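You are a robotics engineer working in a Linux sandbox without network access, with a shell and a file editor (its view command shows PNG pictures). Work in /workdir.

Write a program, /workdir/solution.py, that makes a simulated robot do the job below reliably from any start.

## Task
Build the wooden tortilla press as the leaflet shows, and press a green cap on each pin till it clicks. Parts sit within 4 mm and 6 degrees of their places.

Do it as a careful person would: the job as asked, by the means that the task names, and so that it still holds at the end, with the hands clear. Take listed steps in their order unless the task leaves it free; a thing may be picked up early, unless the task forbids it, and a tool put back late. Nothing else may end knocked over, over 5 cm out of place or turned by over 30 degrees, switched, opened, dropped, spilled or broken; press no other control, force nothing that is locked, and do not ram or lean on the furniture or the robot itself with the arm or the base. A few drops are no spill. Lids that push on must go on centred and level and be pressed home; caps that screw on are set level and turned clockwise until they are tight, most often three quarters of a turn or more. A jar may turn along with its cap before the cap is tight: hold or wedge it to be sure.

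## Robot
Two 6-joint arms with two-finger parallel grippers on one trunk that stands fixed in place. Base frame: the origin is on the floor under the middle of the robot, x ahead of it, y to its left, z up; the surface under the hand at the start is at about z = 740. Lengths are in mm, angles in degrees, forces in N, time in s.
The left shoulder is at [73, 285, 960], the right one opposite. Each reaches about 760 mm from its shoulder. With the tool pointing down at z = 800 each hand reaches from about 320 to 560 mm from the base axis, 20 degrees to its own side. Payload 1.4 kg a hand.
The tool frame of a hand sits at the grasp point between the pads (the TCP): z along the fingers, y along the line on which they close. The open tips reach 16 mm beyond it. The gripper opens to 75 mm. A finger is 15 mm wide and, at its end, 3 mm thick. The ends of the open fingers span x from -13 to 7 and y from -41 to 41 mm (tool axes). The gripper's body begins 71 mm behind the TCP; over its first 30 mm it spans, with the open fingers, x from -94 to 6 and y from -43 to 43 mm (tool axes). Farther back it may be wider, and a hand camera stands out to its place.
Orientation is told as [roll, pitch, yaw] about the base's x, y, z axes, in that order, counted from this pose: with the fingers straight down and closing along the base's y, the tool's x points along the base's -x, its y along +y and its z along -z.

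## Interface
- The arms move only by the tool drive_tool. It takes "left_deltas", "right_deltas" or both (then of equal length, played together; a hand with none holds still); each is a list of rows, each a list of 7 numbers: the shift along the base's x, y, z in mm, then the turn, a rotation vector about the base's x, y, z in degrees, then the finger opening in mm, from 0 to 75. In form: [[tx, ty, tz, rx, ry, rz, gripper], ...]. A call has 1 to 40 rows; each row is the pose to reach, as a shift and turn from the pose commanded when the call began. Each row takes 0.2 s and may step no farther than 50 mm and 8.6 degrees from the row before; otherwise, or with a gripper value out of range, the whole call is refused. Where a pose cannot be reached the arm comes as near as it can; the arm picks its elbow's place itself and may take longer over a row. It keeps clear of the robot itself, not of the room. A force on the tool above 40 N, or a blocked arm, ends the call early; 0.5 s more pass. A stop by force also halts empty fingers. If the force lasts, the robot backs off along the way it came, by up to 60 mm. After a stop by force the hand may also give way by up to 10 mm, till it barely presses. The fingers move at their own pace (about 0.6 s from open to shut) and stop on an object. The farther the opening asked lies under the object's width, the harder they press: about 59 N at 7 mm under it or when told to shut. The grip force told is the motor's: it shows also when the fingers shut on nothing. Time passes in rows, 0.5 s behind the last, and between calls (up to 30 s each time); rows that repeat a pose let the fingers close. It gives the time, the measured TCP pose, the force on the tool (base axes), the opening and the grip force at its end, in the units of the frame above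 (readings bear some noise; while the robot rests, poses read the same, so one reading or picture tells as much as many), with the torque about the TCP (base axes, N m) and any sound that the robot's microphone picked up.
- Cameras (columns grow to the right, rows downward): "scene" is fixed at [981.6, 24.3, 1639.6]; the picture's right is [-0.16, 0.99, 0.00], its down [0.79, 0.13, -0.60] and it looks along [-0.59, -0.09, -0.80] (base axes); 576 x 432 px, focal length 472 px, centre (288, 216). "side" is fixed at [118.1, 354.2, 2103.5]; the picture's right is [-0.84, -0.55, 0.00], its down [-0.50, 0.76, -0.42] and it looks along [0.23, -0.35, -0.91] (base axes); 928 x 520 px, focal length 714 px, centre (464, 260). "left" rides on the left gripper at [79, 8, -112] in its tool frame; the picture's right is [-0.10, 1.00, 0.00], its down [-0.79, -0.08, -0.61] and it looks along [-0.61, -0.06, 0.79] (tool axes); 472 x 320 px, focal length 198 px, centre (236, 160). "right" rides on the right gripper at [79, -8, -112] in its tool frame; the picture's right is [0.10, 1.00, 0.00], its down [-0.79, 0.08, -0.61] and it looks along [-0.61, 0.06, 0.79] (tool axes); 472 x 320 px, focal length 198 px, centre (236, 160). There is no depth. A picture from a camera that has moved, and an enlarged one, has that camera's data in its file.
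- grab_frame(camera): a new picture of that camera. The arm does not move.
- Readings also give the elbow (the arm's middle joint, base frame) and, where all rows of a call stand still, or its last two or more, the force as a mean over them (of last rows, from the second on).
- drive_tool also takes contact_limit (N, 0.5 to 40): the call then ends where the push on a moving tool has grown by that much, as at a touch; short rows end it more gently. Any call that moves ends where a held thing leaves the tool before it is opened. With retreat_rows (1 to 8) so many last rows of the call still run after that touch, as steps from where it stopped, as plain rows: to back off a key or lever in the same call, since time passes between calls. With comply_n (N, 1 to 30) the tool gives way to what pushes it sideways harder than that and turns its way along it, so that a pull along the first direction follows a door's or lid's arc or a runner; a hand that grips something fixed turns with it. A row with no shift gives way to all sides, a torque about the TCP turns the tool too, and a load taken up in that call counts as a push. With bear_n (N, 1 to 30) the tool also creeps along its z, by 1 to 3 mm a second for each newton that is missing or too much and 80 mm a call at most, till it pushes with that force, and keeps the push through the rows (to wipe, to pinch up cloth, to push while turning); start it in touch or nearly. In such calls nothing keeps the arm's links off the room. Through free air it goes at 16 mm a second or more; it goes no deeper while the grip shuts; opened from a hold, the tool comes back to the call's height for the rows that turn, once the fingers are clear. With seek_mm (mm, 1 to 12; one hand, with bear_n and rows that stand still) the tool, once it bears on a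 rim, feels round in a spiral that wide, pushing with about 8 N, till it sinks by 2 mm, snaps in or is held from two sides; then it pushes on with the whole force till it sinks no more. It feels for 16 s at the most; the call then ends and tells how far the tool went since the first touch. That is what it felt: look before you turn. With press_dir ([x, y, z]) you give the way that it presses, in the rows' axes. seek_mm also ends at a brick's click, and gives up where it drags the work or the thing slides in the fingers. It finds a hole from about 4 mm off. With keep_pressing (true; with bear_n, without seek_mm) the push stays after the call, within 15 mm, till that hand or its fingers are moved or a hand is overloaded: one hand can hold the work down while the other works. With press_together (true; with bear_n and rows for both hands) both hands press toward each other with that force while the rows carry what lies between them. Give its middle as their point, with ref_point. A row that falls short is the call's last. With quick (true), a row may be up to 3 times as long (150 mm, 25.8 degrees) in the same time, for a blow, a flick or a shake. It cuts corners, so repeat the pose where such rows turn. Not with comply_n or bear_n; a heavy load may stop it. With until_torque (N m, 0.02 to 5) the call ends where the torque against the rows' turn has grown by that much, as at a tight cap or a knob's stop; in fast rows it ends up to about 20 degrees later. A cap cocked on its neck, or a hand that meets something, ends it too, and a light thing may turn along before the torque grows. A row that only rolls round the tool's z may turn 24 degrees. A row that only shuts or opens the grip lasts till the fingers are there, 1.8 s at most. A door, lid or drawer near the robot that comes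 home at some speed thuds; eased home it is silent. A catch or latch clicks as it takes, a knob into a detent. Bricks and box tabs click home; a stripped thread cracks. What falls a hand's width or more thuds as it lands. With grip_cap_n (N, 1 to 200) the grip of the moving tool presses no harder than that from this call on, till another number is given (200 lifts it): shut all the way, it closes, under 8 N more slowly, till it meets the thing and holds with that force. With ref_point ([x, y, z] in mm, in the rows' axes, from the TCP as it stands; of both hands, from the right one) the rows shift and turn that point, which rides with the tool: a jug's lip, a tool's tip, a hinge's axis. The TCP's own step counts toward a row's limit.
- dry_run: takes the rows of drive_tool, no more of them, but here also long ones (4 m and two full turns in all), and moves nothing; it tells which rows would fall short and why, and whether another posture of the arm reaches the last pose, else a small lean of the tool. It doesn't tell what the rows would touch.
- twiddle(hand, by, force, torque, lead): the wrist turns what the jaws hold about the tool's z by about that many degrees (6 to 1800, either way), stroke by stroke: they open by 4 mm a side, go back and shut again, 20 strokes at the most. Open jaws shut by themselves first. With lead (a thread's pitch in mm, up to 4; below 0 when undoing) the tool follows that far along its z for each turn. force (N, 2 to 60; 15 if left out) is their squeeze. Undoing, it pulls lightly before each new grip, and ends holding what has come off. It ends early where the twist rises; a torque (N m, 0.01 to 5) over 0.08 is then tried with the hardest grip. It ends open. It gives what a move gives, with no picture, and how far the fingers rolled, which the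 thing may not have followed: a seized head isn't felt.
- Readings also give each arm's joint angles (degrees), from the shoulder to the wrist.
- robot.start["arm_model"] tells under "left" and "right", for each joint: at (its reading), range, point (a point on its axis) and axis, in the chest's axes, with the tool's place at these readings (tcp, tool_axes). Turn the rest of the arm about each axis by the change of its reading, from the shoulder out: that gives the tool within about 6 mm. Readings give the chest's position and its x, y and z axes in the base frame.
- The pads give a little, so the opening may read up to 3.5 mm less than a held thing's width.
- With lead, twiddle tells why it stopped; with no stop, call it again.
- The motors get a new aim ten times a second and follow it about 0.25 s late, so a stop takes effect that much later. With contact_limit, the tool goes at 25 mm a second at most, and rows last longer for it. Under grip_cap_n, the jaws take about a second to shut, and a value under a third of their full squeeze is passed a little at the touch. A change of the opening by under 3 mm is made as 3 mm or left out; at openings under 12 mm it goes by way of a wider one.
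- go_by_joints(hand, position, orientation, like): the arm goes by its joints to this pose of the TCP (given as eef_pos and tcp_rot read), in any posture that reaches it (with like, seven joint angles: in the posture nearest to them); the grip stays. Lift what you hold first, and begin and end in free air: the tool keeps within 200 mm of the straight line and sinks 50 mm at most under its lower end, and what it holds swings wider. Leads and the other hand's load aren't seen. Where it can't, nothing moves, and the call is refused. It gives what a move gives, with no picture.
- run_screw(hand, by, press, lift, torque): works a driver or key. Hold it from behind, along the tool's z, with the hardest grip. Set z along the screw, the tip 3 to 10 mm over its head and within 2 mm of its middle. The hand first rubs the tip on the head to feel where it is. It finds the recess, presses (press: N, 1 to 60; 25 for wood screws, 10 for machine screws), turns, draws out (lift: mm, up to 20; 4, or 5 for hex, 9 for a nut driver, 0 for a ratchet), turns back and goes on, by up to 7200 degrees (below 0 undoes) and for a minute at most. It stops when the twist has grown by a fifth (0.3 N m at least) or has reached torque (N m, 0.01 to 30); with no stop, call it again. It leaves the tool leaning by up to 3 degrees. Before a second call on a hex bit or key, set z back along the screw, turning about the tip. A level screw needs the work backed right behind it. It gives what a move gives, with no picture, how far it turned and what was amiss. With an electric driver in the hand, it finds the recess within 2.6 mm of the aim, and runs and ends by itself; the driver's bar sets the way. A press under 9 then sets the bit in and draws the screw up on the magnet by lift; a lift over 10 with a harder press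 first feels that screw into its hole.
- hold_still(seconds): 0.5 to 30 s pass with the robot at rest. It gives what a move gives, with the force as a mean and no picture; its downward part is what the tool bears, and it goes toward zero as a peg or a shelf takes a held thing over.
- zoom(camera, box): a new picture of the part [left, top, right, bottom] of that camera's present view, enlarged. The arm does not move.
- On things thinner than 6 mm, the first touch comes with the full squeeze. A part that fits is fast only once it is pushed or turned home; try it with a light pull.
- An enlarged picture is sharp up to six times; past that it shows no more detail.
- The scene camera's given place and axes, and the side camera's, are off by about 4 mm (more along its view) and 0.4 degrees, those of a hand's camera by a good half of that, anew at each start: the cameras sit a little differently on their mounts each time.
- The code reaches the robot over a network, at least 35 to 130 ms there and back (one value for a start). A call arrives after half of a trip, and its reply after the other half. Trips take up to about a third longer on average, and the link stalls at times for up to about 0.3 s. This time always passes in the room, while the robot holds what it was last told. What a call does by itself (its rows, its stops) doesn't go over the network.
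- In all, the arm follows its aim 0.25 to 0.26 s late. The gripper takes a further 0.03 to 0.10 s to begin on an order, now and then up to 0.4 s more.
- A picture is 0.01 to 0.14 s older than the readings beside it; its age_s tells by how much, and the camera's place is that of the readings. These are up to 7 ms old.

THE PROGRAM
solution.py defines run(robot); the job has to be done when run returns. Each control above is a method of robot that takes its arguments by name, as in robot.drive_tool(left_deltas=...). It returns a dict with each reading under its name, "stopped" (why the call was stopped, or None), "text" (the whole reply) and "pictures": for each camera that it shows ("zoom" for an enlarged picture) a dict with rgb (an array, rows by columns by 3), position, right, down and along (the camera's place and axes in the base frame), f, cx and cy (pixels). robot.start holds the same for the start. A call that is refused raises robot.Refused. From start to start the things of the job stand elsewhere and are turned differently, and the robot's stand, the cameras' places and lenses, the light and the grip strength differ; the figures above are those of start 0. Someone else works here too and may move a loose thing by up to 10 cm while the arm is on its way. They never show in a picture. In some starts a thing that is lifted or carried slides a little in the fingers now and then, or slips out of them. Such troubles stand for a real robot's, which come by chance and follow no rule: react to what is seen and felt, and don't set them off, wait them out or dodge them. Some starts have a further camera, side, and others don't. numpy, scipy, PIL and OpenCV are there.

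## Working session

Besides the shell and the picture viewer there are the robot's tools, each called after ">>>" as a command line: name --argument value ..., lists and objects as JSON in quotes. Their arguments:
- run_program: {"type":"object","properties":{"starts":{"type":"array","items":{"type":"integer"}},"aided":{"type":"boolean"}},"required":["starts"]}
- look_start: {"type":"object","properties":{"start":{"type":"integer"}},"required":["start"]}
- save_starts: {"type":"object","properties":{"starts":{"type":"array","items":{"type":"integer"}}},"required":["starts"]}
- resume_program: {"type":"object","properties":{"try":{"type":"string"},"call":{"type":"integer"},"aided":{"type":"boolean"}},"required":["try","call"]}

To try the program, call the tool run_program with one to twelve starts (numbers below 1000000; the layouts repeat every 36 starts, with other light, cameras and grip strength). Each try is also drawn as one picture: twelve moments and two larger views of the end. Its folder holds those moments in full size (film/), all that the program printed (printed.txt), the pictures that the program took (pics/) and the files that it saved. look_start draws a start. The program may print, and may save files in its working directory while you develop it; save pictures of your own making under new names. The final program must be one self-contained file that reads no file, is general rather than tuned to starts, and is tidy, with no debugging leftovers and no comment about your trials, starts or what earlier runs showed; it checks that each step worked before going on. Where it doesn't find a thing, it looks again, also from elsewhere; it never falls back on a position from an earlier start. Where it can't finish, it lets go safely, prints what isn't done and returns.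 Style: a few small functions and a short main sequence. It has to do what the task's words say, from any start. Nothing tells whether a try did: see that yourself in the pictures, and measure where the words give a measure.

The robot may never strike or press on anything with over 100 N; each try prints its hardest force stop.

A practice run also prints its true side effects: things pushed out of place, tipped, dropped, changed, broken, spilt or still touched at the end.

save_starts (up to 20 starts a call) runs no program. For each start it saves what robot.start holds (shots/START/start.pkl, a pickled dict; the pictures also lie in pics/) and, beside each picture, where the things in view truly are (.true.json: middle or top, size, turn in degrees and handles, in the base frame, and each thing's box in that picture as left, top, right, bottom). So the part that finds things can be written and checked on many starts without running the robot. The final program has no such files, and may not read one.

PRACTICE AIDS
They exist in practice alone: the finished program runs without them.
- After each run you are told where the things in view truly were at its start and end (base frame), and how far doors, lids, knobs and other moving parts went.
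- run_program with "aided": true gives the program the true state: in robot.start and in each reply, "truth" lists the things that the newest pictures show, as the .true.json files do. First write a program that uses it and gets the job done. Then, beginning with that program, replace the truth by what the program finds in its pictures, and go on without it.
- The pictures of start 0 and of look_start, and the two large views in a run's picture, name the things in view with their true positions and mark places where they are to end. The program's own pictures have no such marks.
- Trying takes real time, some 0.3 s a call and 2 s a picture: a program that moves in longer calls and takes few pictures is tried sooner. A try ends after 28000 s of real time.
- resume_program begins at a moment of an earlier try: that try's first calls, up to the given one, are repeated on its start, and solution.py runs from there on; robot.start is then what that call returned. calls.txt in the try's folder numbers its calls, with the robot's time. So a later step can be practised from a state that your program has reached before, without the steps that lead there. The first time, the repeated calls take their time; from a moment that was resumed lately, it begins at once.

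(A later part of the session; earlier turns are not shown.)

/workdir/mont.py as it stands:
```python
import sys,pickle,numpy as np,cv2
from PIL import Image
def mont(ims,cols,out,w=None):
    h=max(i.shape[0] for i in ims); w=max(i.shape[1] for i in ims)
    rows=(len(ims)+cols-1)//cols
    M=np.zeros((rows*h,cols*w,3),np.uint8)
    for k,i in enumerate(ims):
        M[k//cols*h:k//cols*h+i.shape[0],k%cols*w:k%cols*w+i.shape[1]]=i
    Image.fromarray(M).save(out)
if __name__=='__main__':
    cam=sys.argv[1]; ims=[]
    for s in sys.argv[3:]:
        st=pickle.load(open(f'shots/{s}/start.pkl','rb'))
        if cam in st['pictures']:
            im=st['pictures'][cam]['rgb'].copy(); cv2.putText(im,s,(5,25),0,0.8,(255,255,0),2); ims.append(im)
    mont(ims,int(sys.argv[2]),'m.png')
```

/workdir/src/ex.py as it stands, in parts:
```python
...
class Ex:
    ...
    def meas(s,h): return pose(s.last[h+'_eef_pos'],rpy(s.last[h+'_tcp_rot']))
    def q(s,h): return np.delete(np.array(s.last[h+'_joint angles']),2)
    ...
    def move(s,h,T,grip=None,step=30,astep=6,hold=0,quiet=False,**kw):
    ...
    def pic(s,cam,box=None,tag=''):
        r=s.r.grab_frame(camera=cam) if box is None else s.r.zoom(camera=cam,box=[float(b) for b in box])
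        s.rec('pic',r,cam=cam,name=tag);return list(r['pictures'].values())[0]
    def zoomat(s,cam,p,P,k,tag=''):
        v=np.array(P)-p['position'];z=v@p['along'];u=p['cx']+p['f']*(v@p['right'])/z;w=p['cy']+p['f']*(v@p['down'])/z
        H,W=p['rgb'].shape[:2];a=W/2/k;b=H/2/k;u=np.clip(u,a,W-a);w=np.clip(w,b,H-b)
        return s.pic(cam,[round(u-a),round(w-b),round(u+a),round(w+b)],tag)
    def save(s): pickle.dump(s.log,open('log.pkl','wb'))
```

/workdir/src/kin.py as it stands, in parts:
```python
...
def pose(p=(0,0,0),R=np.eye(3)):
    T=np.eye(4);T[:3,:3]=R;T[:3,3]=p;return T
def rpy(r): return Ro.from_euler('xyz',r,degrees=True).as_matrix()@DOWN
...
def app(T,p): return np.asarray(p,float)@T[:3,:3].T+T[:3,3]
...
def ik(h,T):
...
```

>>> run_program --starts '[0]'

```text
start 0: the program ran to its end; ended at 13 s after 44 calls; force stops 0; side effects: none; picture: runs/004_start0/film.png
truly, at the start (base frame, mm): short post middle [323.0, -274.0, 789.0], turned -169.0 degrees; short post middle [625.0, -337.0, 789.0], turned -86.0 degrees; tall post middle [381.0, -235.0, 802.0], turned -84.0 degrees; tall post middle [625.0, -265.0, 802.0], turned 90.0 degrees; press lid middle [545.0, 231.0, 775.0], turned 5.0 degrees; press lever middle [387.0, -24.0, 764.0], turned -90.0 degrees; hinge pin middle [485.0, -305.0, 762.0], turned -90.0 degrees; hinge pin middle [485.0, -375.0, 762.0], turned -90.0 degrees; pin cap middle [386.0, -305.0, 762.0], turned -90.0 degrees; pin cap middle [386.0, -375.0, 762.0], turned -90.0 degrees; tortilla press work board middle [477.0, -95.0, 753.0], turned -90.0 degrees; press bed middle [542.0, -95.0, 766.0], turned -90.0 degrees; folded teal t-shirt middle [463.0, -668.0, 771.0], turned -89.0 degrees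; folded white t-shirt middle [461.0, -665.0, 750.0], turned -91.0 degrees
truly, at the end (base frame, mm): short post middle [323.0, -274.0, 789.0], turned -169.0 degrees; short post middle [625.0, -337.0, 789.0], turned -86.0 degrees; tall post middle [381.0, -235.0, 802.0], turned -84.0 degrees; tall post middle [625.0, -265.0, 802.0], turned 90.0 degrees; press lid middle [545.0, 231.0, 775.0], turned 5.0 degrees; press lever middle [387.0, -24.0, 764.0], turned -90.0 degrees; hinge pin middle [485.0, -305.0, 762.0], turned -90.0 degrees; hinge pin middle [485.0, -375.0, 762.0], turned -90.0 degrees; pin cap middle [386.0, -305.0, 762.0], turned -90.0 degrees; pin cap middle [386.0, -375.0, 762.0], turned -90.0 degrees; press bed middle [542.0, -95.0, 766.0], turned -90.0 degrees; tortilla press work board middle [477.0, -95.0, 753.0], turned -90.0 degrees; leaflet middle [831.0, -162.0, 873.0], turned -89.0 degrees
rot: [0.6, -0.3, 1.3]
left_force: [3.7, -0.5, 1.9]
left_moment: [0.03, -0.05, 0.02]
left_width: 74.9
left_finger_force: 0.1
left_joint angles: [10.2, 4.5, 0.0, 95.9, 79.4, 90.6, 11.6]
left_elbow: [99.9, 293.0, 1223.1]
right_eef_pos: [336.6, -348.1, 975.1]
right_tcp_rot: [0.4, -0.1, 0.8]
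right_force: [0.5, -0.4, 0.2]
right_moment: [-0.01, 0.0, 0.01]
right_width: 74.9
right_finger_force: 0.1
right_joint angles: [-8.6, 11.3, 0.0, 93.3, 75.5, 89.6, -9.4]
right_elbow: [131.1, -311.0, 1219.1]
left joints allow a turn about the tool's z of: [130.0, -110.0]
chest position: [0.0, -0.0, 960.2]
chest axes: [[1.0, 0.0, 0.0], [0.0, 1.0, 0.0], [0.0, 0.0, 1.0]]
dict_keys(['stopped', 'text', 'time', 'left_eef_pos', 'left_tcp_rot', 'left_force', 'left_moment', 'left_width', 'left_finger_force', 'left_joint angles', 'left_elbow', 'right_eef_pos', 'right_tcp_rot', 'right_force', 'right_moment', 'right_width', 'right_finger_force', 'right_joint angles', 'right_elbow', "left joints allow a turn about the tool's z of", 'chest position', 'chest axes', 'pictures'])
right err [-6.8 -2.7 -3.7] [-0.5  3.   0.3] q [ -8.1   9.1 106.5  47.6  88.   -8.2] F [5.5, -0.8, 1.2] w 74.9 None []
right err [-15.6 -24.4  -0.7] [ 0.8 -6.1  1. ] q [ 8.4 50.6 38.2 85.1 90.1  7.3] F [-9.3, -1.7, -3.3] w 74.9 None []
right err [-24.1 -27.4 -13.1] [ 2.3 -0.1 -2. ] q [ 12.1  49.5  43.5  86.4  87.8 -45.9] F [9.4, 1.6, 1.8] w 74.9 None []
left err [-4.8 -1.   3.6] [-0.6  0.8  0.5] q [10.4 19.9 98.3 42.8 93.1 10.5] F [-1.9, 1.0, 0.4] w 74.9 None []
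left hand would fall short: row 1 (row 1: the arm can't take that pose from this posture; short by 251.0 mm and 0.0 degrees; no clear posture reaches the last pose from here) dict_keys(['stopped', 'text', 'left hand would fall short', 'pictures'])
time: 13.4
left_eef_pos: [449.1, 229.6, 904.4]
left_tcp_rot: [-0.7, -20.2, 0.6]
left_force: [-1.0, 0.3, 1.7]
left_mean force: [-0.38, 0.17, 1.09]
left_moment: [-0.04, 0.07, 0.06]
left_width: 74.9
left_finger_force: 0.1
left_joint angles: [10.4, 19.9, 0.0, 98.4, 41.8, 93.1, 10.4]
left_elbow: [168.2, 280.1, 1208.2]
right_eef_pos: [497.4, -232.6, 937.2]
right_tcp_rot: [0.8, -2.2, 59.2]
right_force: [9.0, 2.7, 1.6]
right_mean force: [9.16, 1.68, 2.05]
right_moment: [-0.04, 0.02, -0.09]
right_width: 74.9
right_finger_force: 0.1
right_joint angles: [12.1, 49.3, 0.0, 43.7, 86.0, 87.8, -47.1]
right_elbow: [275.0, -254.0, 1132.0]
chest position: [0.0, -0.0, 960.2]
chest axes: [[1.0, 0.0, 0.0], [0.0, 1.0, 0.0], [0.0, 0.0, 1.0]]
```

```bash
cd /workdir; ls runs; cat runs/002*/printed.txt; ls runs/002*/ runs/002*/pics | head -30; cat runs/002*/calls.txt | tr '\n' ';'
```

```text
001_start0
004_start0cat: 'runs/002*/printed.txt': No such file or directory
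ls: cannot access 'runs/002*/': No such file or directory
ls: cannot access 'runs/002*/pics': No such file or directory
cat: 'runs/002*/calls.txt': No such file or directory
```

```bash
cd /workdir; head -12 runs/004*/printed.txt; cat runs/004*/calls.txt | tr '\n' ';'; cat > showlog.py <<'EOF'
import sys,pickle,cv2,numpy as np
from mont import mont
L=pickle.load(open(sys.argv[1]+'/log.pkl','rb'))
pics=[l for l in L if l['tag']=='pic']
idx=eval('list('+sys.argv[3]+')') if len(sys.argv)>3 else range(len(pics))
sc=float(sys.argv[4]) if len(sys.argv)>4 else 1
ims=[]
for i in idx:
    l=pics[i];im=list(l['r']['pictures'].values())[0]['rgb'].copy()
    if sc!=1: im=cv2.resize(im,None,fx=sc,fy=sc,interpolation=cv2.INTER_CUBIC if sc>1 else cv2.INTER_AREA)
    cv2.putText(im,f"{i} {l['cam']} {l['name']}",(5,18),0,0.55,(255,255,0),1);ims.append(im)
mont(ims,int(sys.argv[2]),'m.png');print(len(pics))
EOF
python3 showlog.py runs/004_start0 3 'range(0,18,2)'; cp m.png m1.png; python3 showlog.py runs/004_start0 3 '[18,19,20,21,22,23,24,25,26,27,34,35,36]'
```

```text
/workdir/runs/004_start0 ['.link', 'solution.py', 'printed.txt', 'pics'] 2
left [49.4 27.1 71.2 81.2 90.1 48.8] [49.41793431 27.06221163 71.22132358 81.16113871 90.17779667 48.71576367]
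right [-8.7 11.3 93.2 75.5 89.6 -9.4] [-8.68977902 11.26648788 93.27571165 75.42440139 89.58904458 -9.39000831]
left err [ 4.8 -1.6 -2.6] [ 0.6 -0.3  1.3] q [10.2  4.5 95.9 79.4 90.6 11.6] F [3.7, -0.5, 1.9] w 74.9 None []
time: 2.4
left_eef_pos: [304.8, 248.4, 997.4]
left_tcp_rot: [0.6, -0.3, 1.3]
left_force: [3.7, -0.5, 1.9]
left_moment: [0.03, -0.05, 0.02]
left_width: 74.9
left_finger_force: 0.1
left_joint angles: [10.2, 4.5, 0.0, 95.9, 79.4, 90.6, 11.6]
1 2.4 s drive_tool;2 2.4 s zoom;3 2.5 s zoom;4 2.5 s zoom;5 2.6 s zoom;6 2.7 s zoom;7 2.7 s zoom;8 2.8 s zoom;9 2.8 s zoom;10 2.9 s zoom;11 2.9 s zoom;12 3.0 s zoom;13 3.1 s zoom;14 3.1 s zoom;15 3.2 s zoom;16 3.2 s zoom;17 3.3 s zoom;18 3.4 s zoom;19 3.4 s zoom;20 4.8 s drive_tool;21 4.8 s grab_frame;22 4.9 s zoom;23 4.9 s zoom;24 5.0 s zoom;25 5.1 s zoom;26 5.1 s zoom;27 6.9 s drive_tool;28 6.9 s grab_frame;29 7.0 s zoom;30 7.0 s zoom;31 7.1 s zoom;32 7.1 s zoom;33 7.2 s zoom;34 7.2 s zoom;35 7.3 s zoom;36 9.9 s drive_tool;37 9.9 s zoom;38 9.9 s zoom;39 12.0 s drive_tool;40 12.1 s grab_frame;41 12.1 s zoom;42 12.3 s zoom;43 12.3 s dry_run;44 13.4 s hold_still;37
37
```

View /workdir/m1.png

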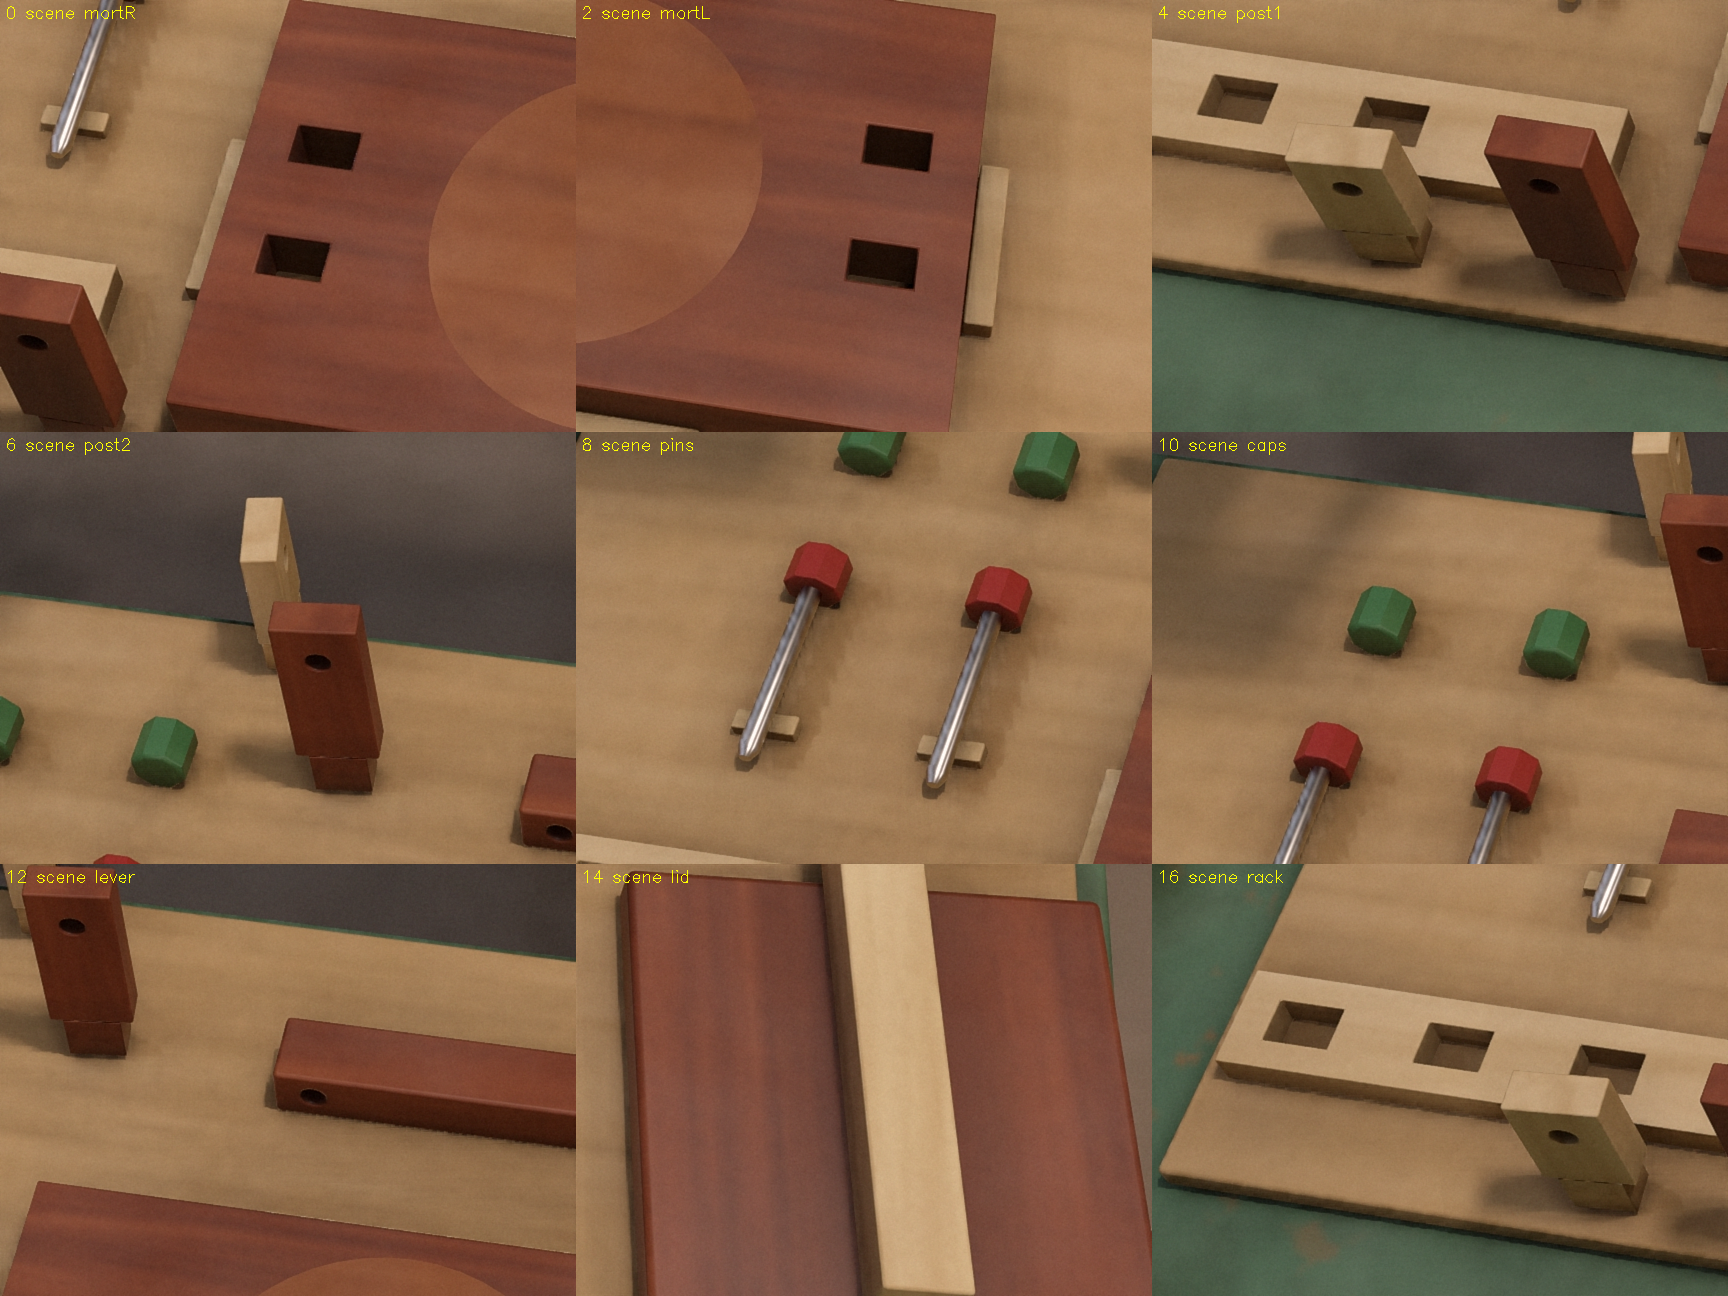

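View /workdir/m.png

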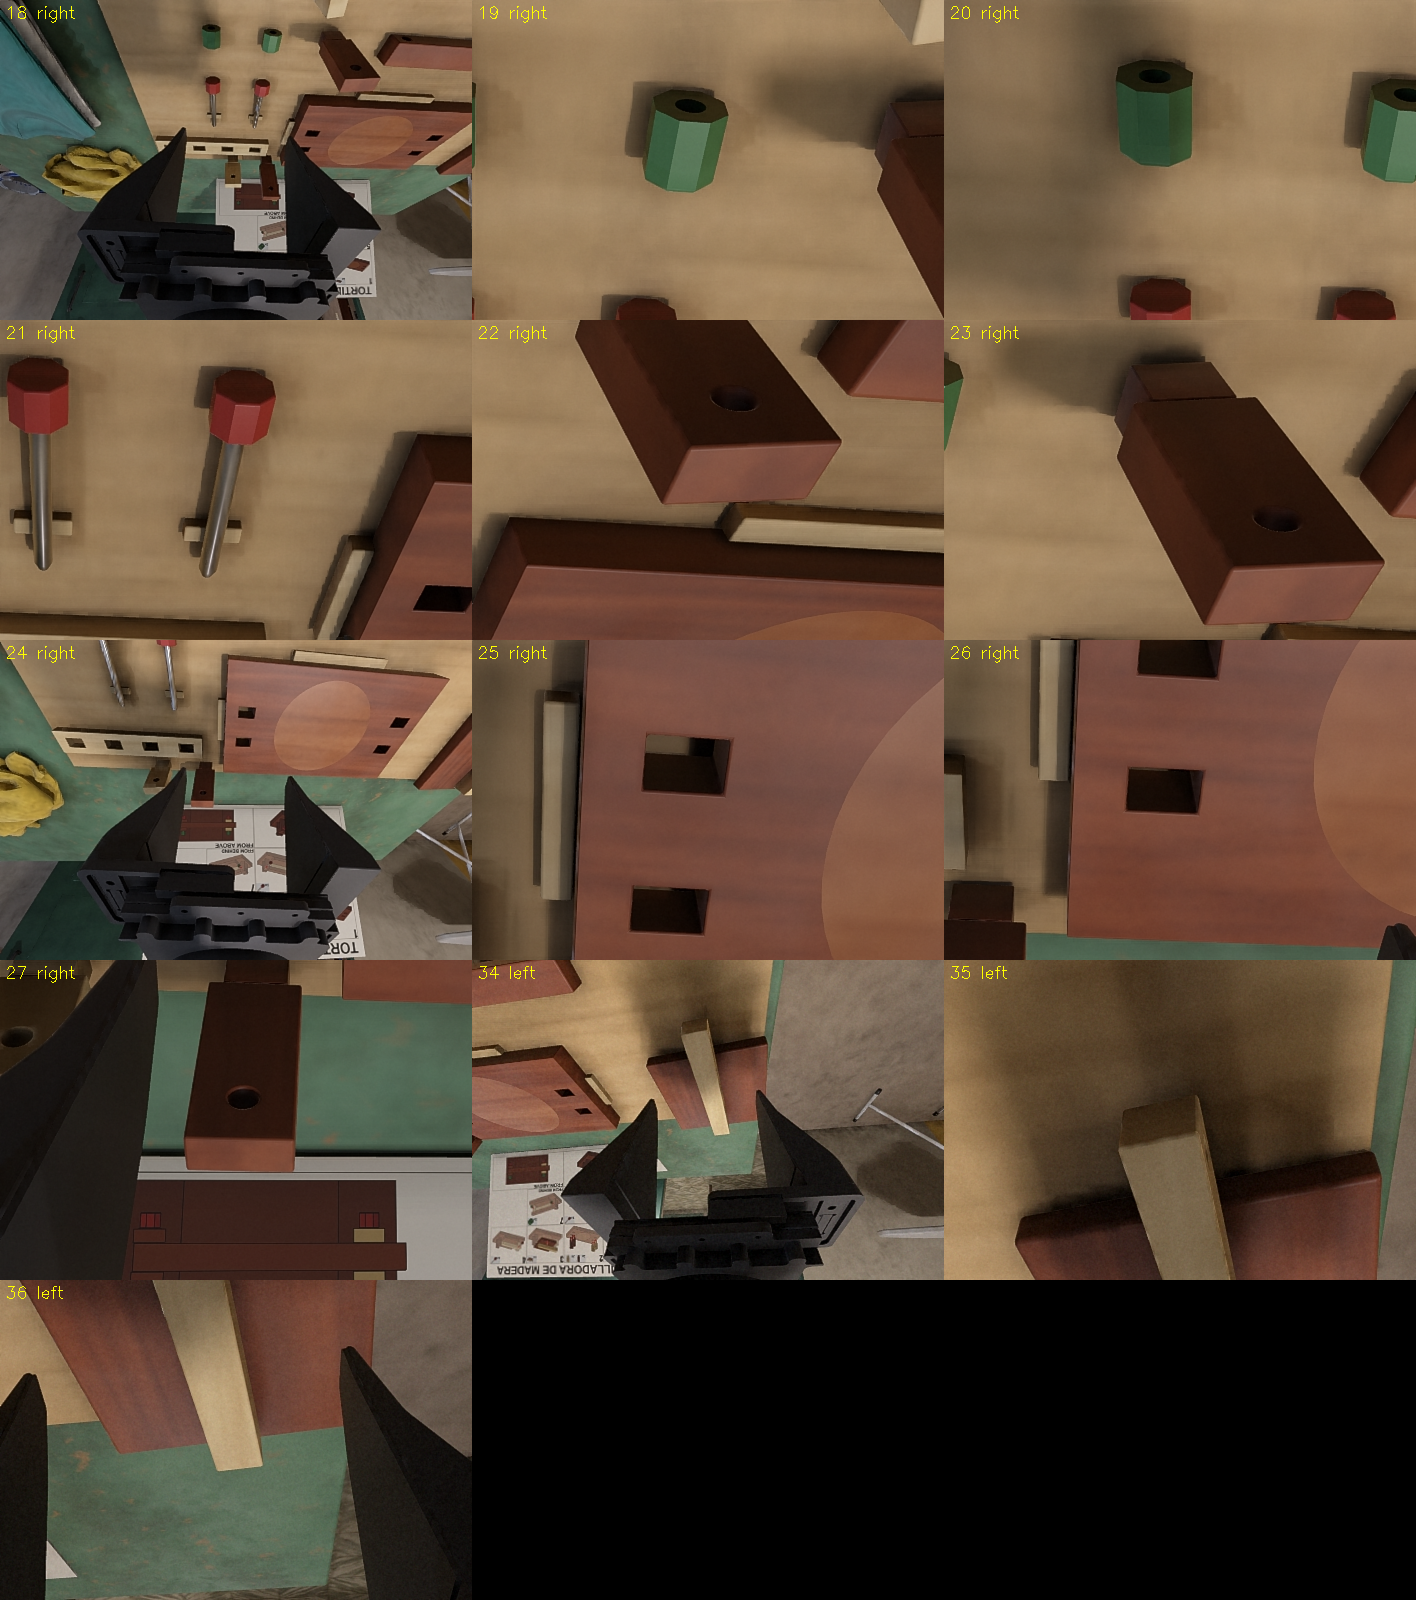

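```bash
cd /workdir; python3 showlog.py runs/004_start0 2 '[28,30,32,29,31,33]' 0.9
```

```text
37
```

View /workdir/m.png

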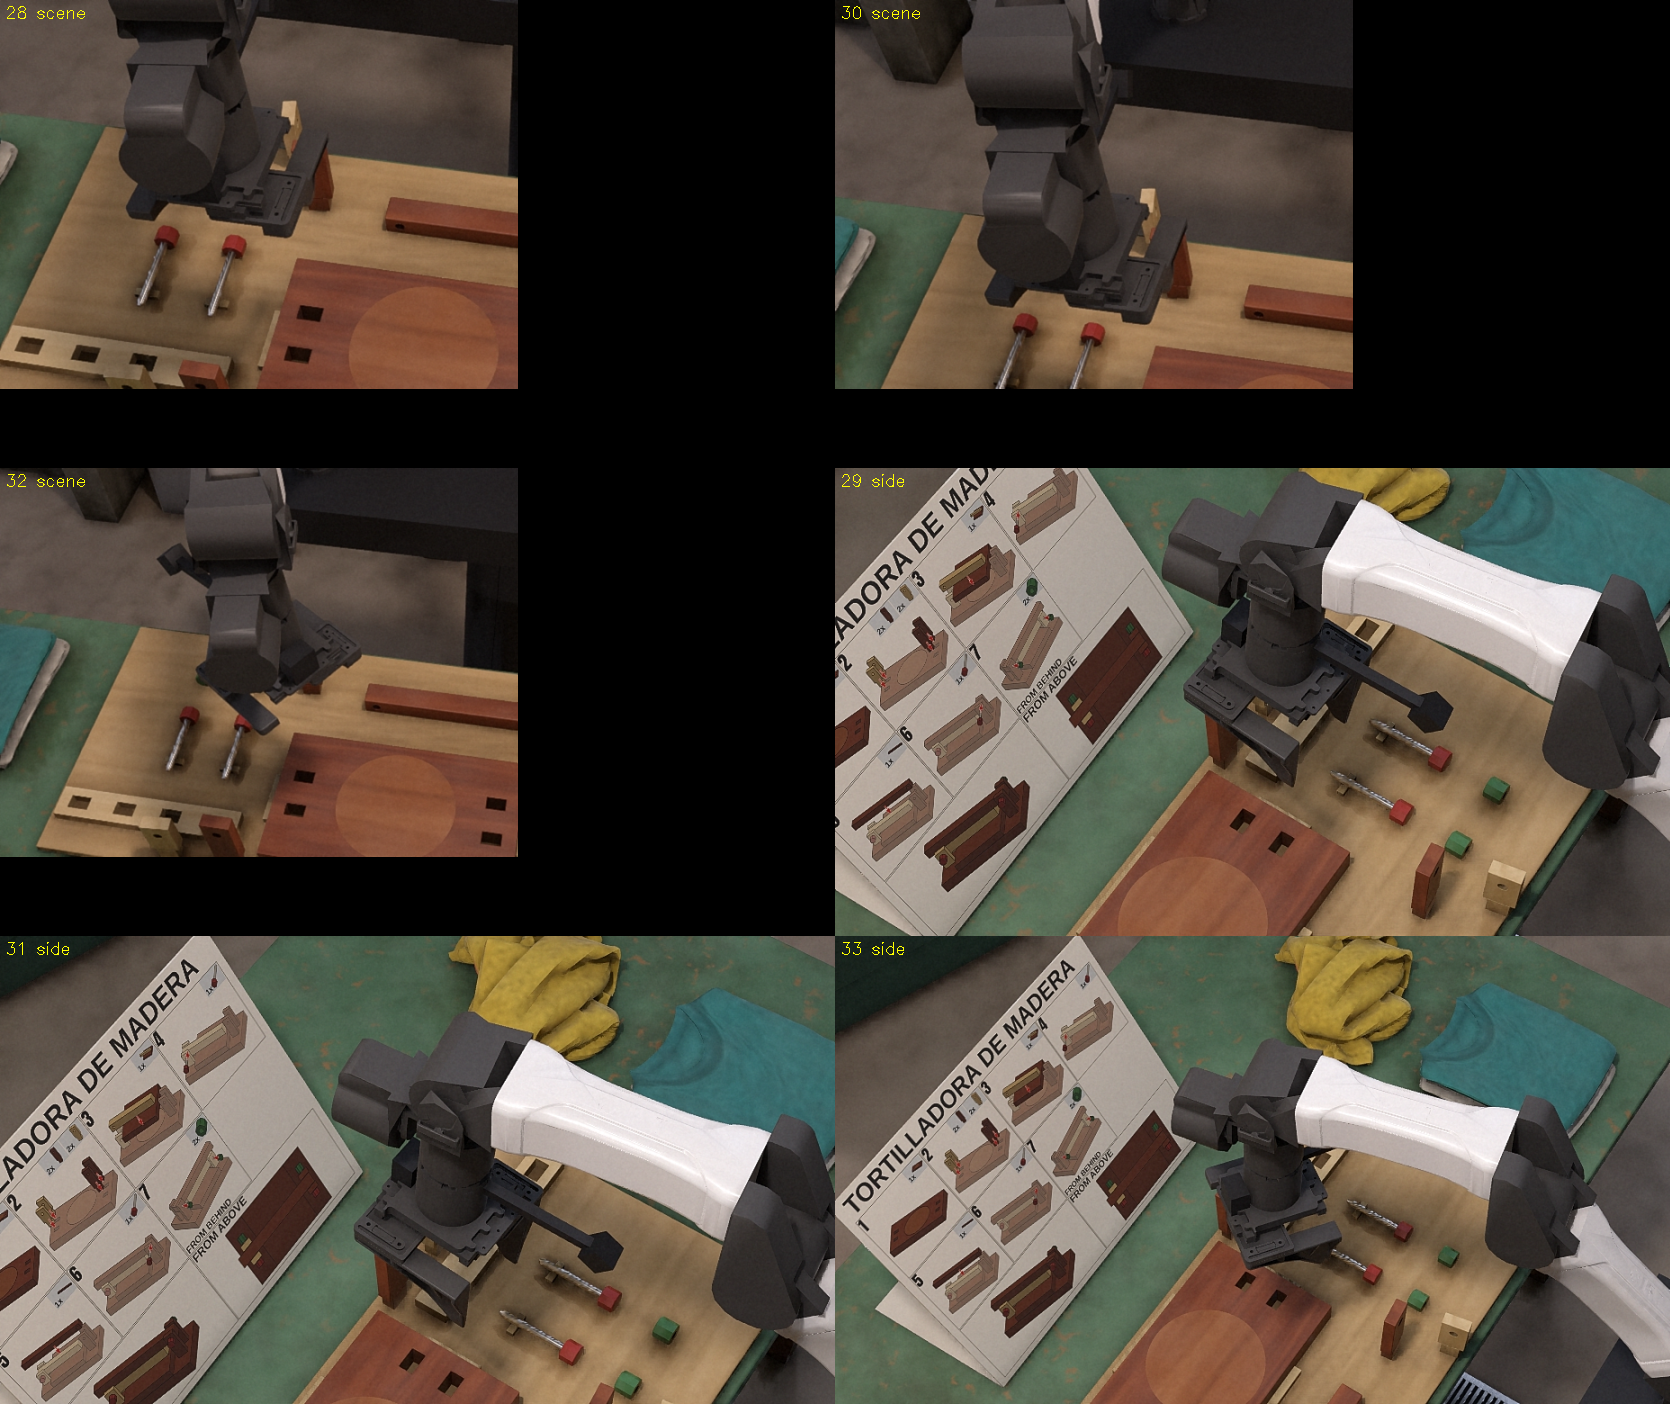

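```bash
cd /workdir; cat > t2.py <<'EOF'
def run(robot):
    e=Ex(robot)
    try:
        sc=robot.start['pictures']['scene'];sd=robot.start['pictures']['side']
        P=np.array([520,100,1080.])
        e.move('left',pose((350,200,1020),rpy((0,-20,0))))
        v=P-sd['position'];v/=np.linalg.norm(v)
        z=np.array([1,-0.3,0]);z=z-v*(z@v);z/=np.linalg.norm(z)
        for nm,R in (('alongx',np.array([v,np.cross(z,v),z]).T),('alongy',np.array([np.cross(v,z),v,z]).T)):
            T=pose(P,R);print(nm,ik('left',T))
            for g in (75,20,0):
                e.move('left',T,grip=g,hold=5)
                C=app(e.meas('left'),(-20,0,-90))
                e.zoomat('side',sd,C,2.2,nm);e.zoomat('side',sd,app(e.meas('left'),(-20,0,-40)),5,nm)
                e.zoomat('scene',sc,C,1.3,nm)
                p=e.pic('left');e.pic('left',[236-59,160-55,236+59,160+25])
        # step response
        T=pose((480,100,900),rpy((0,-20,0)))
        e.move('left',T,grip=75,hold=3)
        for ax in range(3):
            for d in [1]*6+[-1]*12+[1]*6:
                T=T.copy();T[ax,3]+=d
                e.move('left',T,quiet=True);M=e.meas('left')
                print(ax,T[ax,3],np.round(M[:3,3]-T[:3,3],1),e.q('left'),e.last['left_force'],e.last['time'])
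    finally: e.save()
EOF
cat src/kin.py src/ex.py t2.py > solution.py
```

```text
(no output)
```

>>> run_program --starts '[0]'

```text
start 0: the program ran to its end; ended at 79 s after 110 calls; force stops 0; side effects: none; picture: runs/005_start0/film.png
truly, at the start (base frame, mm): short post middle [323.0, -274.0, 789.0], turned -169.0 degrees; short post middle [625.0, -337.0, 789.0], turned -86.0 degrees; tall post middle [381.0, -235.0, 802.0], turned -84.0 degrees; tall post middle [625.0, -265.0, 802.0], turned 90.0 degrees; press lid middle [545.0, 231.0, 775.0], turned 5.0 degrees; press lever middle [387.0, -24.0, 764.0], turned -90.0 degrees; hinge pin middle [485.0, -305.0, 762.0], turned -90.0 degrees; hinge pin middle [485.0, -375.0, 762.0], turned -90.0 degrees; pin cap middle [386.0, -305.0, 762.0], turned -90.0 degrees; pin cap middle [386.0, -375.0, 762.0], turned -90.0 degrees; tortilla press work board middle [477.0, -95.0, 753.0], turned -90.0 degrees; press bed middle [542.0, -95.0, 766.0], turned -90.0 degrees; folded teal t-shirt middle [463.0, -668.0, 771.0], turned -89.0 degrees; folded white t-shirt middle [461.0, -665.0, 750.0], turned -91.0 degrees
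truly, at the end (base frame, mm): short post middle [323.0, -274.0, 789.0], turned -169.0 degrees; short post middle [625.0, -337.0, 789.0], turned -86.0 degrees; tall post middle [381.0, -235.0, 802.0], turned -84.0 degrees; tall post middle [625.0, -265.0, 802.0], turned 90.0 degrees; press lid middle [545.0, 231.0, 775.0], turned 5.0 degrees; press lever middle [387.0, -24.0, 764.0], turned -90.0 degrees; hinge pin middle [485.0, -305.0, 762.0], turned -90.0 degrees; hinge pin middle [485.0, -375.0, 762.0], turned -90.0 degrees; pin cap middle [386.0, -305.0, 762.0], turned -90.0 degrees; pin cap middle [386.0, -375.0, 762.0], turned -90.0 degrees; press bed middle [542.0, -95.0, 766.0], turned -90.0 degrees; tortilla press work board middle [477.0, -95.0, 753.0], turned -90.0 degrees; folded teal t-shirt middle [463.0, -668.0, 771.0], turned -89.0 degrees; folded white t-shirt middle [461.0, -665.0, 750.0], turned -91.0 degrees; leaflet middle [831.0, -162.0, 873.0], turned -89.0 degrees
.8] [-3.3, 3.6, -0.4] 56.8
1 96.0 [ 1.5 -0.2  5.3] [ 31.4  38.3  71.3  52.8 100.3 -20.9] [-2.2, 1.2, -0.4] 57.6
1 97.0 [ 1.5 -1.2  5.3] [ 31.4  38.3  71.3  52.8 100.3 -20.9] [-1.0, 1.8, 1.0] 58.3
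1 98.0 [ 1.6 -1.9  5.3] [ 31.4  38.3  71.3  52.8 100.3 -20.9] [1.3, -0.6, 1.0] 59.1
1 99.0 [ 2.  -2.2  5.1] [ 31.2  38.3  71.3  52.8 100.3 -20.9] [-0.2, -0.5, 0.0] 59.8
1 100.0 [ 2.  -3.1  5.1] [ 31.2  38.3  71.3  52.8 100.3 -20.9] [2.0, -1.2, 0.9] 60.6
2 901.0 [ 2.  -3.   4.1] [ 31.2  38.3  71.4  52.8 100.3 -20.9] [1.7, -1.5, 1.6] 61.3
2 902.0 [ 2.  -2.9  3.1] [ 31.2  38.3  71.4  52.9 100.3 -20.9] [1.2, -0.4, 0.3] 62.1
2 903.0 [ 2.2 -2.3  2.2] [ 31.2  38.2  71.4  52.9 100.3 -20.9] [-0.9, 0.9, 0.6] 62.9
2 904.0 [ 1.7 -2.7  1.2] [ 31.2  38.2  71.4  52.9 100.3 -20.9] [-0.6, 1.0, 0.0] 63.6
2 905.0 [ 0.9 -2.4  0.3] [ 31.2  38.2  71.4  53.2 100.3 -20.9] [-3.7, 2.5, -2.0] 64.4
2 906.0 [ 0.8 -1.5 -0.7] [ 31.2  38.2  71.3  53.3 100.3 -20.9] [-2.0, 1.1, -1.4] 65.2
2 905.0 [ 0.6 -1.6  0.3] [ 31.2  38.2  71.3  53.3 100.3 -20.9] [-2.3, 1.1, -1.1] 65.9
2 904.0 [ 0.6 -1.7  1.3] [ 31.2  38.3  71.3  53.3 100.3 -20.9] [-1.1, 2.0, -1.2] 66.7
2 903.0 [ 0.8 -1.4  2.3] [ 31.2  38.3  71.3  53.3 100.3 -20.9] [0.7, -0.5, -0.7] 67.5
2 902.0 [ 0.7 -1.6  3.3] [ 31.2  38.3  71.3  53.3 100.3 -20.9] [-0.1, 1.0, -0.1] 68.2
2 901.0 [ 0.7 -1.7  4.2] [ 31.2  38.3  71.3  53.3 100.3 -20.9] [-0.3, 0.1, 0.5] 69.0
2 900.0 [ 0.6 -1.8  5.1] [ 31.2  38.3  71.3  53.3 100.3 -20.9] [1.0, -0.4, 0.8] 69.7
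2 899.0 [ 0.9 -2.   6.1] [ 31.2  38.3  71.4  53.2 100.3 -20.9] [0.9, -1.3, 1.2] 70.5
2 898.0 [ 1.4 -2.   6.7] [ 31.2  38.3  71.4  53.  100.3 -20.9] [1.2, -2.2, 2.3] 71.2
2 897.0 [ 1.1 -2.   6.6] [ 31.2  38.3  71.7  52.7 100.3 -20.9] [3.0, -1.5, 1.7] 72.0
2 896.0 [ 0.8 -1.9  6.9] [ 31.2  38.3  71.9  52.6 100.3 -20.9] [2.5, -1.6, 2.2] 72.7
2 895.0 [ 0.6 -1.7  6.9] [ 31.2  38.3  72.1  52.4 100.3 -20.9] [2.3, -1.3, 1.8] 73.5
2 894.0 [ 0.  -1.5  5.6] [ 31.2  38.3  72.6  52.1 100.3 -20.9] [1.3, -1.6, 1.5] 74.2
2 895.0 [ 0.2 -1.7  4.5] [ 31.2  38.3  72.6  52.  100.3 -20.9] [1.1, -0.5, 0.9] 75.0
2 896.0 [ 0.1 -1.8  3.5] [ 31.2  38.3  72.6  52.  100.3 -20.9] [-0.4, 1.2, 0.7] 75.7
2 897.0 [ 0.1 -1.8  2.5] [ 31.2  38.3  72.6  52.  100.3 -20.9] [-0.5, 0.2, -0.2] 76.5
2 898.0 [ 0.1 -1.8  1.6] [ 31.2  38.3  72.6  52.  100.3 -20.9] [-2.6, 0.4, -0.5] 77.2
2 899.0 [ 0.1 -1.8  0.6] [ 31.2  38.3  72.6  52.  100.3 -20.9] [-1.6, 1.5, -0.3] 78.0
2 900.0 [ 0.4 -1.4 -0.2] [ 31.2  38.3  72.5  52.  100.3 -20.9] [-0.7, 1.2, -0.5] 78.8
```

```bash
cd /workdir; ls runs; cat runs/$(ls runs | tail -1)/printed.txt
```

```text
001_start0
004_start0
005_start0
left err [-1.2 -1.7 -0.7] [-0.   1.1  0.5] q [20.2  0.6 94.6 67.  96.5 19.7] F [3.2, -1.4, 2.9] w 74.9 None []
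alongx [ 27.52578781  17.63293112 134.7296203  -86.74969243 102.77569607
   2.06648245]
left err [-1.8  2.5 -4.6] [-0.1  1.3  0.3] q [ 27.5  16.9 135.6 -85.7 103.3   2.6] F [-4.3, 1.4, 2.1] w 74.9 None []
left err [-1.6  2.5 -4.2] [-0.1  1.3  0.2] q [ 27.4  16.9 135.6 -85.7 103.1   2.6] F [-2.1, 2.3, 1.1] w 20.5 None []
left err [-1.7  2.3 -4.2] [0.  1.2 0. ] q [ 27.4  16.9 135.6 -85.7 103.    2.6] F [-2.6, 1.8, 0.6] w 0.0 None []
alongy [ 20.68268566  28.56018384 133.36457758 -95.83516289  96.53016351
  94.90485514]
left err [-1.7 -1.1  2.9] [ 45.9 -10.1  20.3] q [ 23.3  18.1 135.7 -86.8  99.1  42.8] F [-4.1, 1.5, 1.9] w 74.6 None []
left err [-1.3 -1.4  0.8] [45.8 -9.9 20.1] q [ 23.3  18.5 135.6 -87.   98.9  43.1] F [-3.2, 1.8, 2.5] w 19.8 None []
left err [-1.2 -1.2  1. ] [45.8 -9.9 20.1] q [ 23.2  18.5 135.6 -87.   98.9  43.1] F [-2.2, 0.7, 2.4] w 0.0 None []
left err [0.4 0.8 5.3] [ 17.   -0.4 -46.8] q [ 30.8  37.4  72.9  52.  100.1 -20.5] F [-4.5, 4.0, -1.3] w 74.9 None []
0 481.0 [-0.4  0.4  5.8] [ 30.8  37.4  72.7  52.1 100.1 -20.6] [-7.5, 4.1, -1.9] 25.1
0 482.0 [-0.1  0.1  6.8] [ 30.8  37.5  72.3  52.3 100.1 -20.6] [-6.9, 4.4, -0.9] 25.9
0 483.0 [-0.5 -0.3  6.3] [ 30.8  37.7  72.1  52.3 100.1 -20.7] [-6.8, 5.0, -1.9] 26.6
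0 484.0 [-0.6 -0.2  5.9] [ 30.8  37.9  71.8  52.4 100.1 -20.8] [-7.5, 4.8, -0.9] 27.4
0 485.0 [-0.3 -1.3  7.3] [ 30.8  38.2  71.1  52.7 100.1 -20.8] [-6.8, 4.9, -0.6] 28.1
0 486.0 [-0.9 -1.   7.3] [ 30.7  38.3  70.9  52.8 100.1 -20.9] [-6.8, 4.7, -1.9] 28.9
0 485.0 [ 0.1 -1.2  7.3] [ 30.8  38.3  70.9  52.8 100.1 -20.9] [-5.8, 2.9, -1.2] 29.7
0 484.0 [ 1.  -1.5  7.4] [ 30.8  38.3  70.9  52.8 100.1 -20.9] [-3.1, 2.5, -0.4] 30.4
0 483.0 [ 1.9 -1.8  7.4] [ 30.8  38.3  70.9  52.8 100.1 -20.9] [-1.7, 1.3, 0.2] 31.2
0 482.0 [ 2.8 -1.8  7.3] [ 30.8  38.3  70.9  52.8 100.1 -20.9] [2.2, 0.4, 2.1] 31.9
0 481.0 [ 3.5 -1.7  6.9] [ 30.9  38.3  70.9  52.8 100.1 -20.9] [2.8, -0.3, 2.0] 32.7
0 480.0 [ 4.4 -1.7  6.9] [ 30.9  38.3  70.9  52.9 100.1 -20.9] [3.7, -1.9, 1.7] 33.4
0 479.0 [ 4.1 -0.9  5.1] [ 30.9  38.3  71.3  52.9 100.1 -20.9] [3.1, -0.9, 1.3] 34.2
0 478.0 [2.8 0.1 2.6] [ 30.9  38.3  71.8  52.9 100.2 -20.9] [3.6, -1.2, 1.7] 34.9
0 477.0 [1.6 1.1 0.1] [ 31.   38.3  72.4  52.8 100.2 -20.8] [4.4, -0.5, 0.4] 35.7
0 476.0 [2.5 1.1 0.1] [ 31.   38.3  72.4  52.8 100.2 -20.8] [4.7, -2.9, 1.1] 36.4
0 475.0 [ 1.9  1.2 -1.6] [ 31.   38.3  72.8  52.7 100.2 -20.8] [5.3, -2.1, 1.9] 37.2
0 474.0 [ 1.5  2.1 -3.9] [ 31.1  38.2  73.3  52.6 100.2 -20.8] [5.7, -3.3, 1.0] 37.9
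0 475.0 [ 0.5  2.  -3.9] [ 31.1  38.2  73.3  52.6 100.2 -20.8] [4.9, -2.3, -0.5] 38.7
0 476.0 [-0.6  2.  -4. ] [ 31.1  38.2  73.3  52.6 100.2 -20.8] [2.3, -0.5, 0.2] 39.5
0 477.0 [-1.6  2.  -4.1] [ 31.1  38.2  73.3  52.6 100.2 -20.8] [0.8, -0.3, -0.1] 40.2
0 478.0 [-2.5  2.  -4.1] [ 31.1  38.2  73.3  52.6 100.2 -20.8] [-1.4, 1.3, -1.2] 41.0
0 479.0 [-3.5  2.1 -4.1] [ 31.1  38.2  73.3  52.6 100.2 -20.9] [-2.8, 1.8, -2.0] 41.7
0 480.0 [-3.3  1.4 -3.1] [ 31.1  38.3  73.1  52.5 100.2 -20.9] [-3.8, 2.5, -2.6] 42.5
1 101.0 [-2.5  0.6 -2. ] [ 31.   38.3  72.9  52.5 100.2 -20.9] [-2.7, 1.6, -1.3] 43.2
1 102.0 [-2.5  0.3 -2.2] [ 30.9  38.2  72.9  52.5 100.2 -20.9] [-1.2, 0.8, -1.0] 44.0
1 103.0 [-2.4 -0.6 -2.1] [ 30.9  38.2  72.9  52.5 100.2 -20.9] [0.2, -0.2, -1.0] 44.7
1 104.0 [-2.2 -1.2 -2. ] [ 30.8  38.2  72.9  52.5 100.2 -20.9] [2.1, 0.4, 0.9] 45.5
1 105.0 [-1.7 -1.7 -1.8] [ 30.8  38.2  72.9  52.5 100.2 -21.1] [3.7, -2.5, 0.7] 46.2
1 106.0 [-1.6 -2.5 -1.7] [ 30.8  38.2  72.9  52.5 100.2 -21.1] [3.0, -2.8, 0.0] 47.0
1 105.0 [-1.6 -1.4 -1.7] [ 30.8  38.2  72.9  52.5 100.2 -21.1] [2.5, -2.1, 0.4] 47.8
1 104.0 [-1.8 -0.7 -1.8] [ 30.8  38.2  72.9  52.5 100.2 -21.1] [-0.2, -0.2, -0.3] 48.5
1 103.0 [-2.1 -0.3 -2. ] [ 30.9  38.2  72.9  52.5 100.2 -21.1] [-1.5, 1.4, -0.7] 49.3
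1 102.0 [-2.2  0.3 -2. ] [ 30.9  38.2  72.9  52.5 100.2 -21.1] [-1.1, 0.7, -1.3] 50.0
1 101.0 [-2.3  0.7 -2.1] [ 31.   38.2  72.9  52.5 100.2 -21.1] [-2.0, 1.8, -1.2] 50.8
1 100.0 [-2.4  1.4 -2. ] [ 31.   38.2  72.9  52.5 100.2 -21.1] [-3.2, 1.8, -1.4] 51.5
1 99.0 [-2.3  1.9 -1.4] [ 31.1  38.2  72.8  52.5 100.2 -21.1] [-5.0, 3.0, -1.2] 52.3
1 98.0 [-2.3  2.7 -1.3] [ 31.1  38.2  72.8  52.5 100.2 -21.1] [-3.6, 3.9, -1.1] 53.0
1 97.0 [-1.9  3.3 -0.8] [ 31.1  38.2  72.7  52.5 100.2 -21. ] [-4.1, 3.8, -2.0] 53.8
1 96.0 [0.8 2.1 2.2] [ 31.2  38.3  72.   52.5 100.2 -21. ] [-4.7, 3.6, -2.3] 54.5
1 95.0 [0.8 2.4 3.3] [ 31.2  38.3  71.8  52.6 100.3 -21. ] [-4.9, 4.2, -1.9] 55.3
1 94.0 [0.2 2.3 3.6] [ 31.4  38.3  71.7  52.7 100.3 -20.9] [-6.1, 5.2, -2.9] 56.0
1 95.0 [1.4 0.8 5.2] [ 31.4  38.3  71.3  52.8 100.3 -20.8] [-3.3, 3.6, -0.4] 56.8
1 96.0 [ 1.5 -0.2  5.3] [ 31.4  38.3  71.3  52.8 100.3 -20.9] [-2.2, 1.2, -0.4] 57.6
1 97.0 [ 1.5 -1.2  5.3] [ 31.4  38.3  71.3  52.8 100.3 -20.9] [-1.0, 1.8, 1.0] 58.3
1 98.0 [ 1.6 -1.9  5.3] [ 31.4  38.3  71.3  52.8 100.3 -20.9] [1.3, -0.6, 1.0] 59.1
1 99.0 [ 2.  -2.2  5.1] [ 31.2  38.3  71.3  52.8 100.3 -20.9] [-0.2, -0.5, 0.0] 59.8
1 100.0 [ 2.  -3.1  5.1] [ 31.2  38.3  71.3  52.8 100.3 -20.9] [2.0, -1.2, 0.9] 60.6
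2 901.0 [ 2.  -3.   4.1] [ 31.2  38.3  71.4  52.8 100.3 -20.9] [1.7, -1.5, 1.6] 61.3
2 902.0 [ 2.  -2.9  3.1] [ 31.2  38.3  71.4  52.9 100.3 -20.9] [1.2, -0.4, 0.3] 62.1
2 903.0 [ 2.2 -2.3  2.2] [ 31.2  38.2  71.4  52.9 100.3 -20.9] [-0.9, 0.9, 0.6] 62.9
2 904.0 [ 1.7 -2.7  1.2] [ 31.2  38.2  71.4  52.9 100.3 -20.9] [-0.6, 1.0, 0.0] 63.6
2 905.0 [ 0.9 -2.4  0.3] [ 31.2  38.2  71.4  53.2 100.3 -20.9] [-3.7, 2.5, -2.0] 64.4
2 906.0 [ 0.8 -1.5 -0.7] [ 31.2  38.2  71.3  53.3 100.3 -20.9] [-2.0, 1.1, -1.4] 65.2
2 905.0 [ 0.6 -1.6  0.3] [ 31.2  38.2  71.3  53.3 100.3 -20.9] [-2.3, 1.1, -1.1] 65.9
2 904.0 [ 0.6 -1.7  1.3] [ 31.2  38.3  71.3  53.3 100.3 -20.9] [-1.1, 2.0, -1.2] 66.7
2 903.0 [ 0.8 -1.4  2.3] [ 31.2  38.3  71.3  53.3 100.3 -20.9] [0.7, -0.5, -0.7] 67.5
2 902.0 [ 0.7 -1.6  3.3] [ 31.2  38.3  71.3  53.3 100.3 -20.9] [-0.1, 1.0, -0.1] 68.2
2 901.0 [ 0.7 -1.7  4.2] [ 31.2  38.3  71.3  53.3 100.3 -20.9] [-0.3, 0.1, 0.5] 69.0
2 900.0 [ 0.6 -1.8  5.1] [ 31.2  38.3  71.3  53.3 100.3 -20.9] [1.0, -0.4, 0.8] 69.7
2 899.0 [ 0.9 -2.   6.1] [ 31.2  38.3  71.4  53.2 100.3 -20.9] [0.9, -1.3, 1.2] 70.5
2 898.0 [ 1.4 -2.   6.7] [ 31.2  38.3  71.4  53.  100.3 -20.9] [1.2, -2.2, 2.3] 71.2
2 897.0 [ 1.1 -2.   6.6] [ 31.2  38.3  71.7  52.7 100.3 -20.9] [3.0, -1.5, 1.7] 72.0
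2 896.0 [ 0.8 -1.9  6.9] [ 31.2  38.3  71.9  52.6 100.3 -20.9] [2.5, -1.6, 2.2] 72.7
2 895.0 [ 0.6 -1.7  6.9] [ 31.2  38.3  72.1  52.4 100.3 -20.9] [2.3, -1.3, 1.8] 73.5
2 894.0 [ 0.  -1.5  5.6] [ 31.2  38.3  72.6  52.1 100.3 -20.9] [1.3, -1.6, 1.5] 74.2
2 895.0 [ 0.2 -1.7  4.5] [ 31.2  38.3  72.6  52.  100.3 -20.9] [1.1, -0.5, 0.9] 75.0
2 896.0 [ 0.1 -1.8  3.5] [ 31.2  38.3  72.6  52.  100.3 -20.9] [-0.4, 1.2, 0.7] 75.7
2 897.0 [ 0.1 -1.8  2.5] [ 31.2  38.3  72.6  52.  100.3 -20.9] [-0.5, 0.2, -0.2] 76.5
2 898.0 [ 0.1 -1.8  1.6] [ 31.2  38.3  72.6  52.  100.3 -20.9] [-2.6, 0.4, -0.5] 77.2
2 899.0 [ 0.1 -1.8  0.6] [ 31.2  38.3  72.6  52.  100.3 -20.9] [-1.6, 1.5, -0.3] 78.0
2 900.0 [ 0.4 -1.4 -0.2] [ 31.2  38.3  72.5  52.  100.3 -20.9] [-0.7, 1.2, -0.5] 78.8
```

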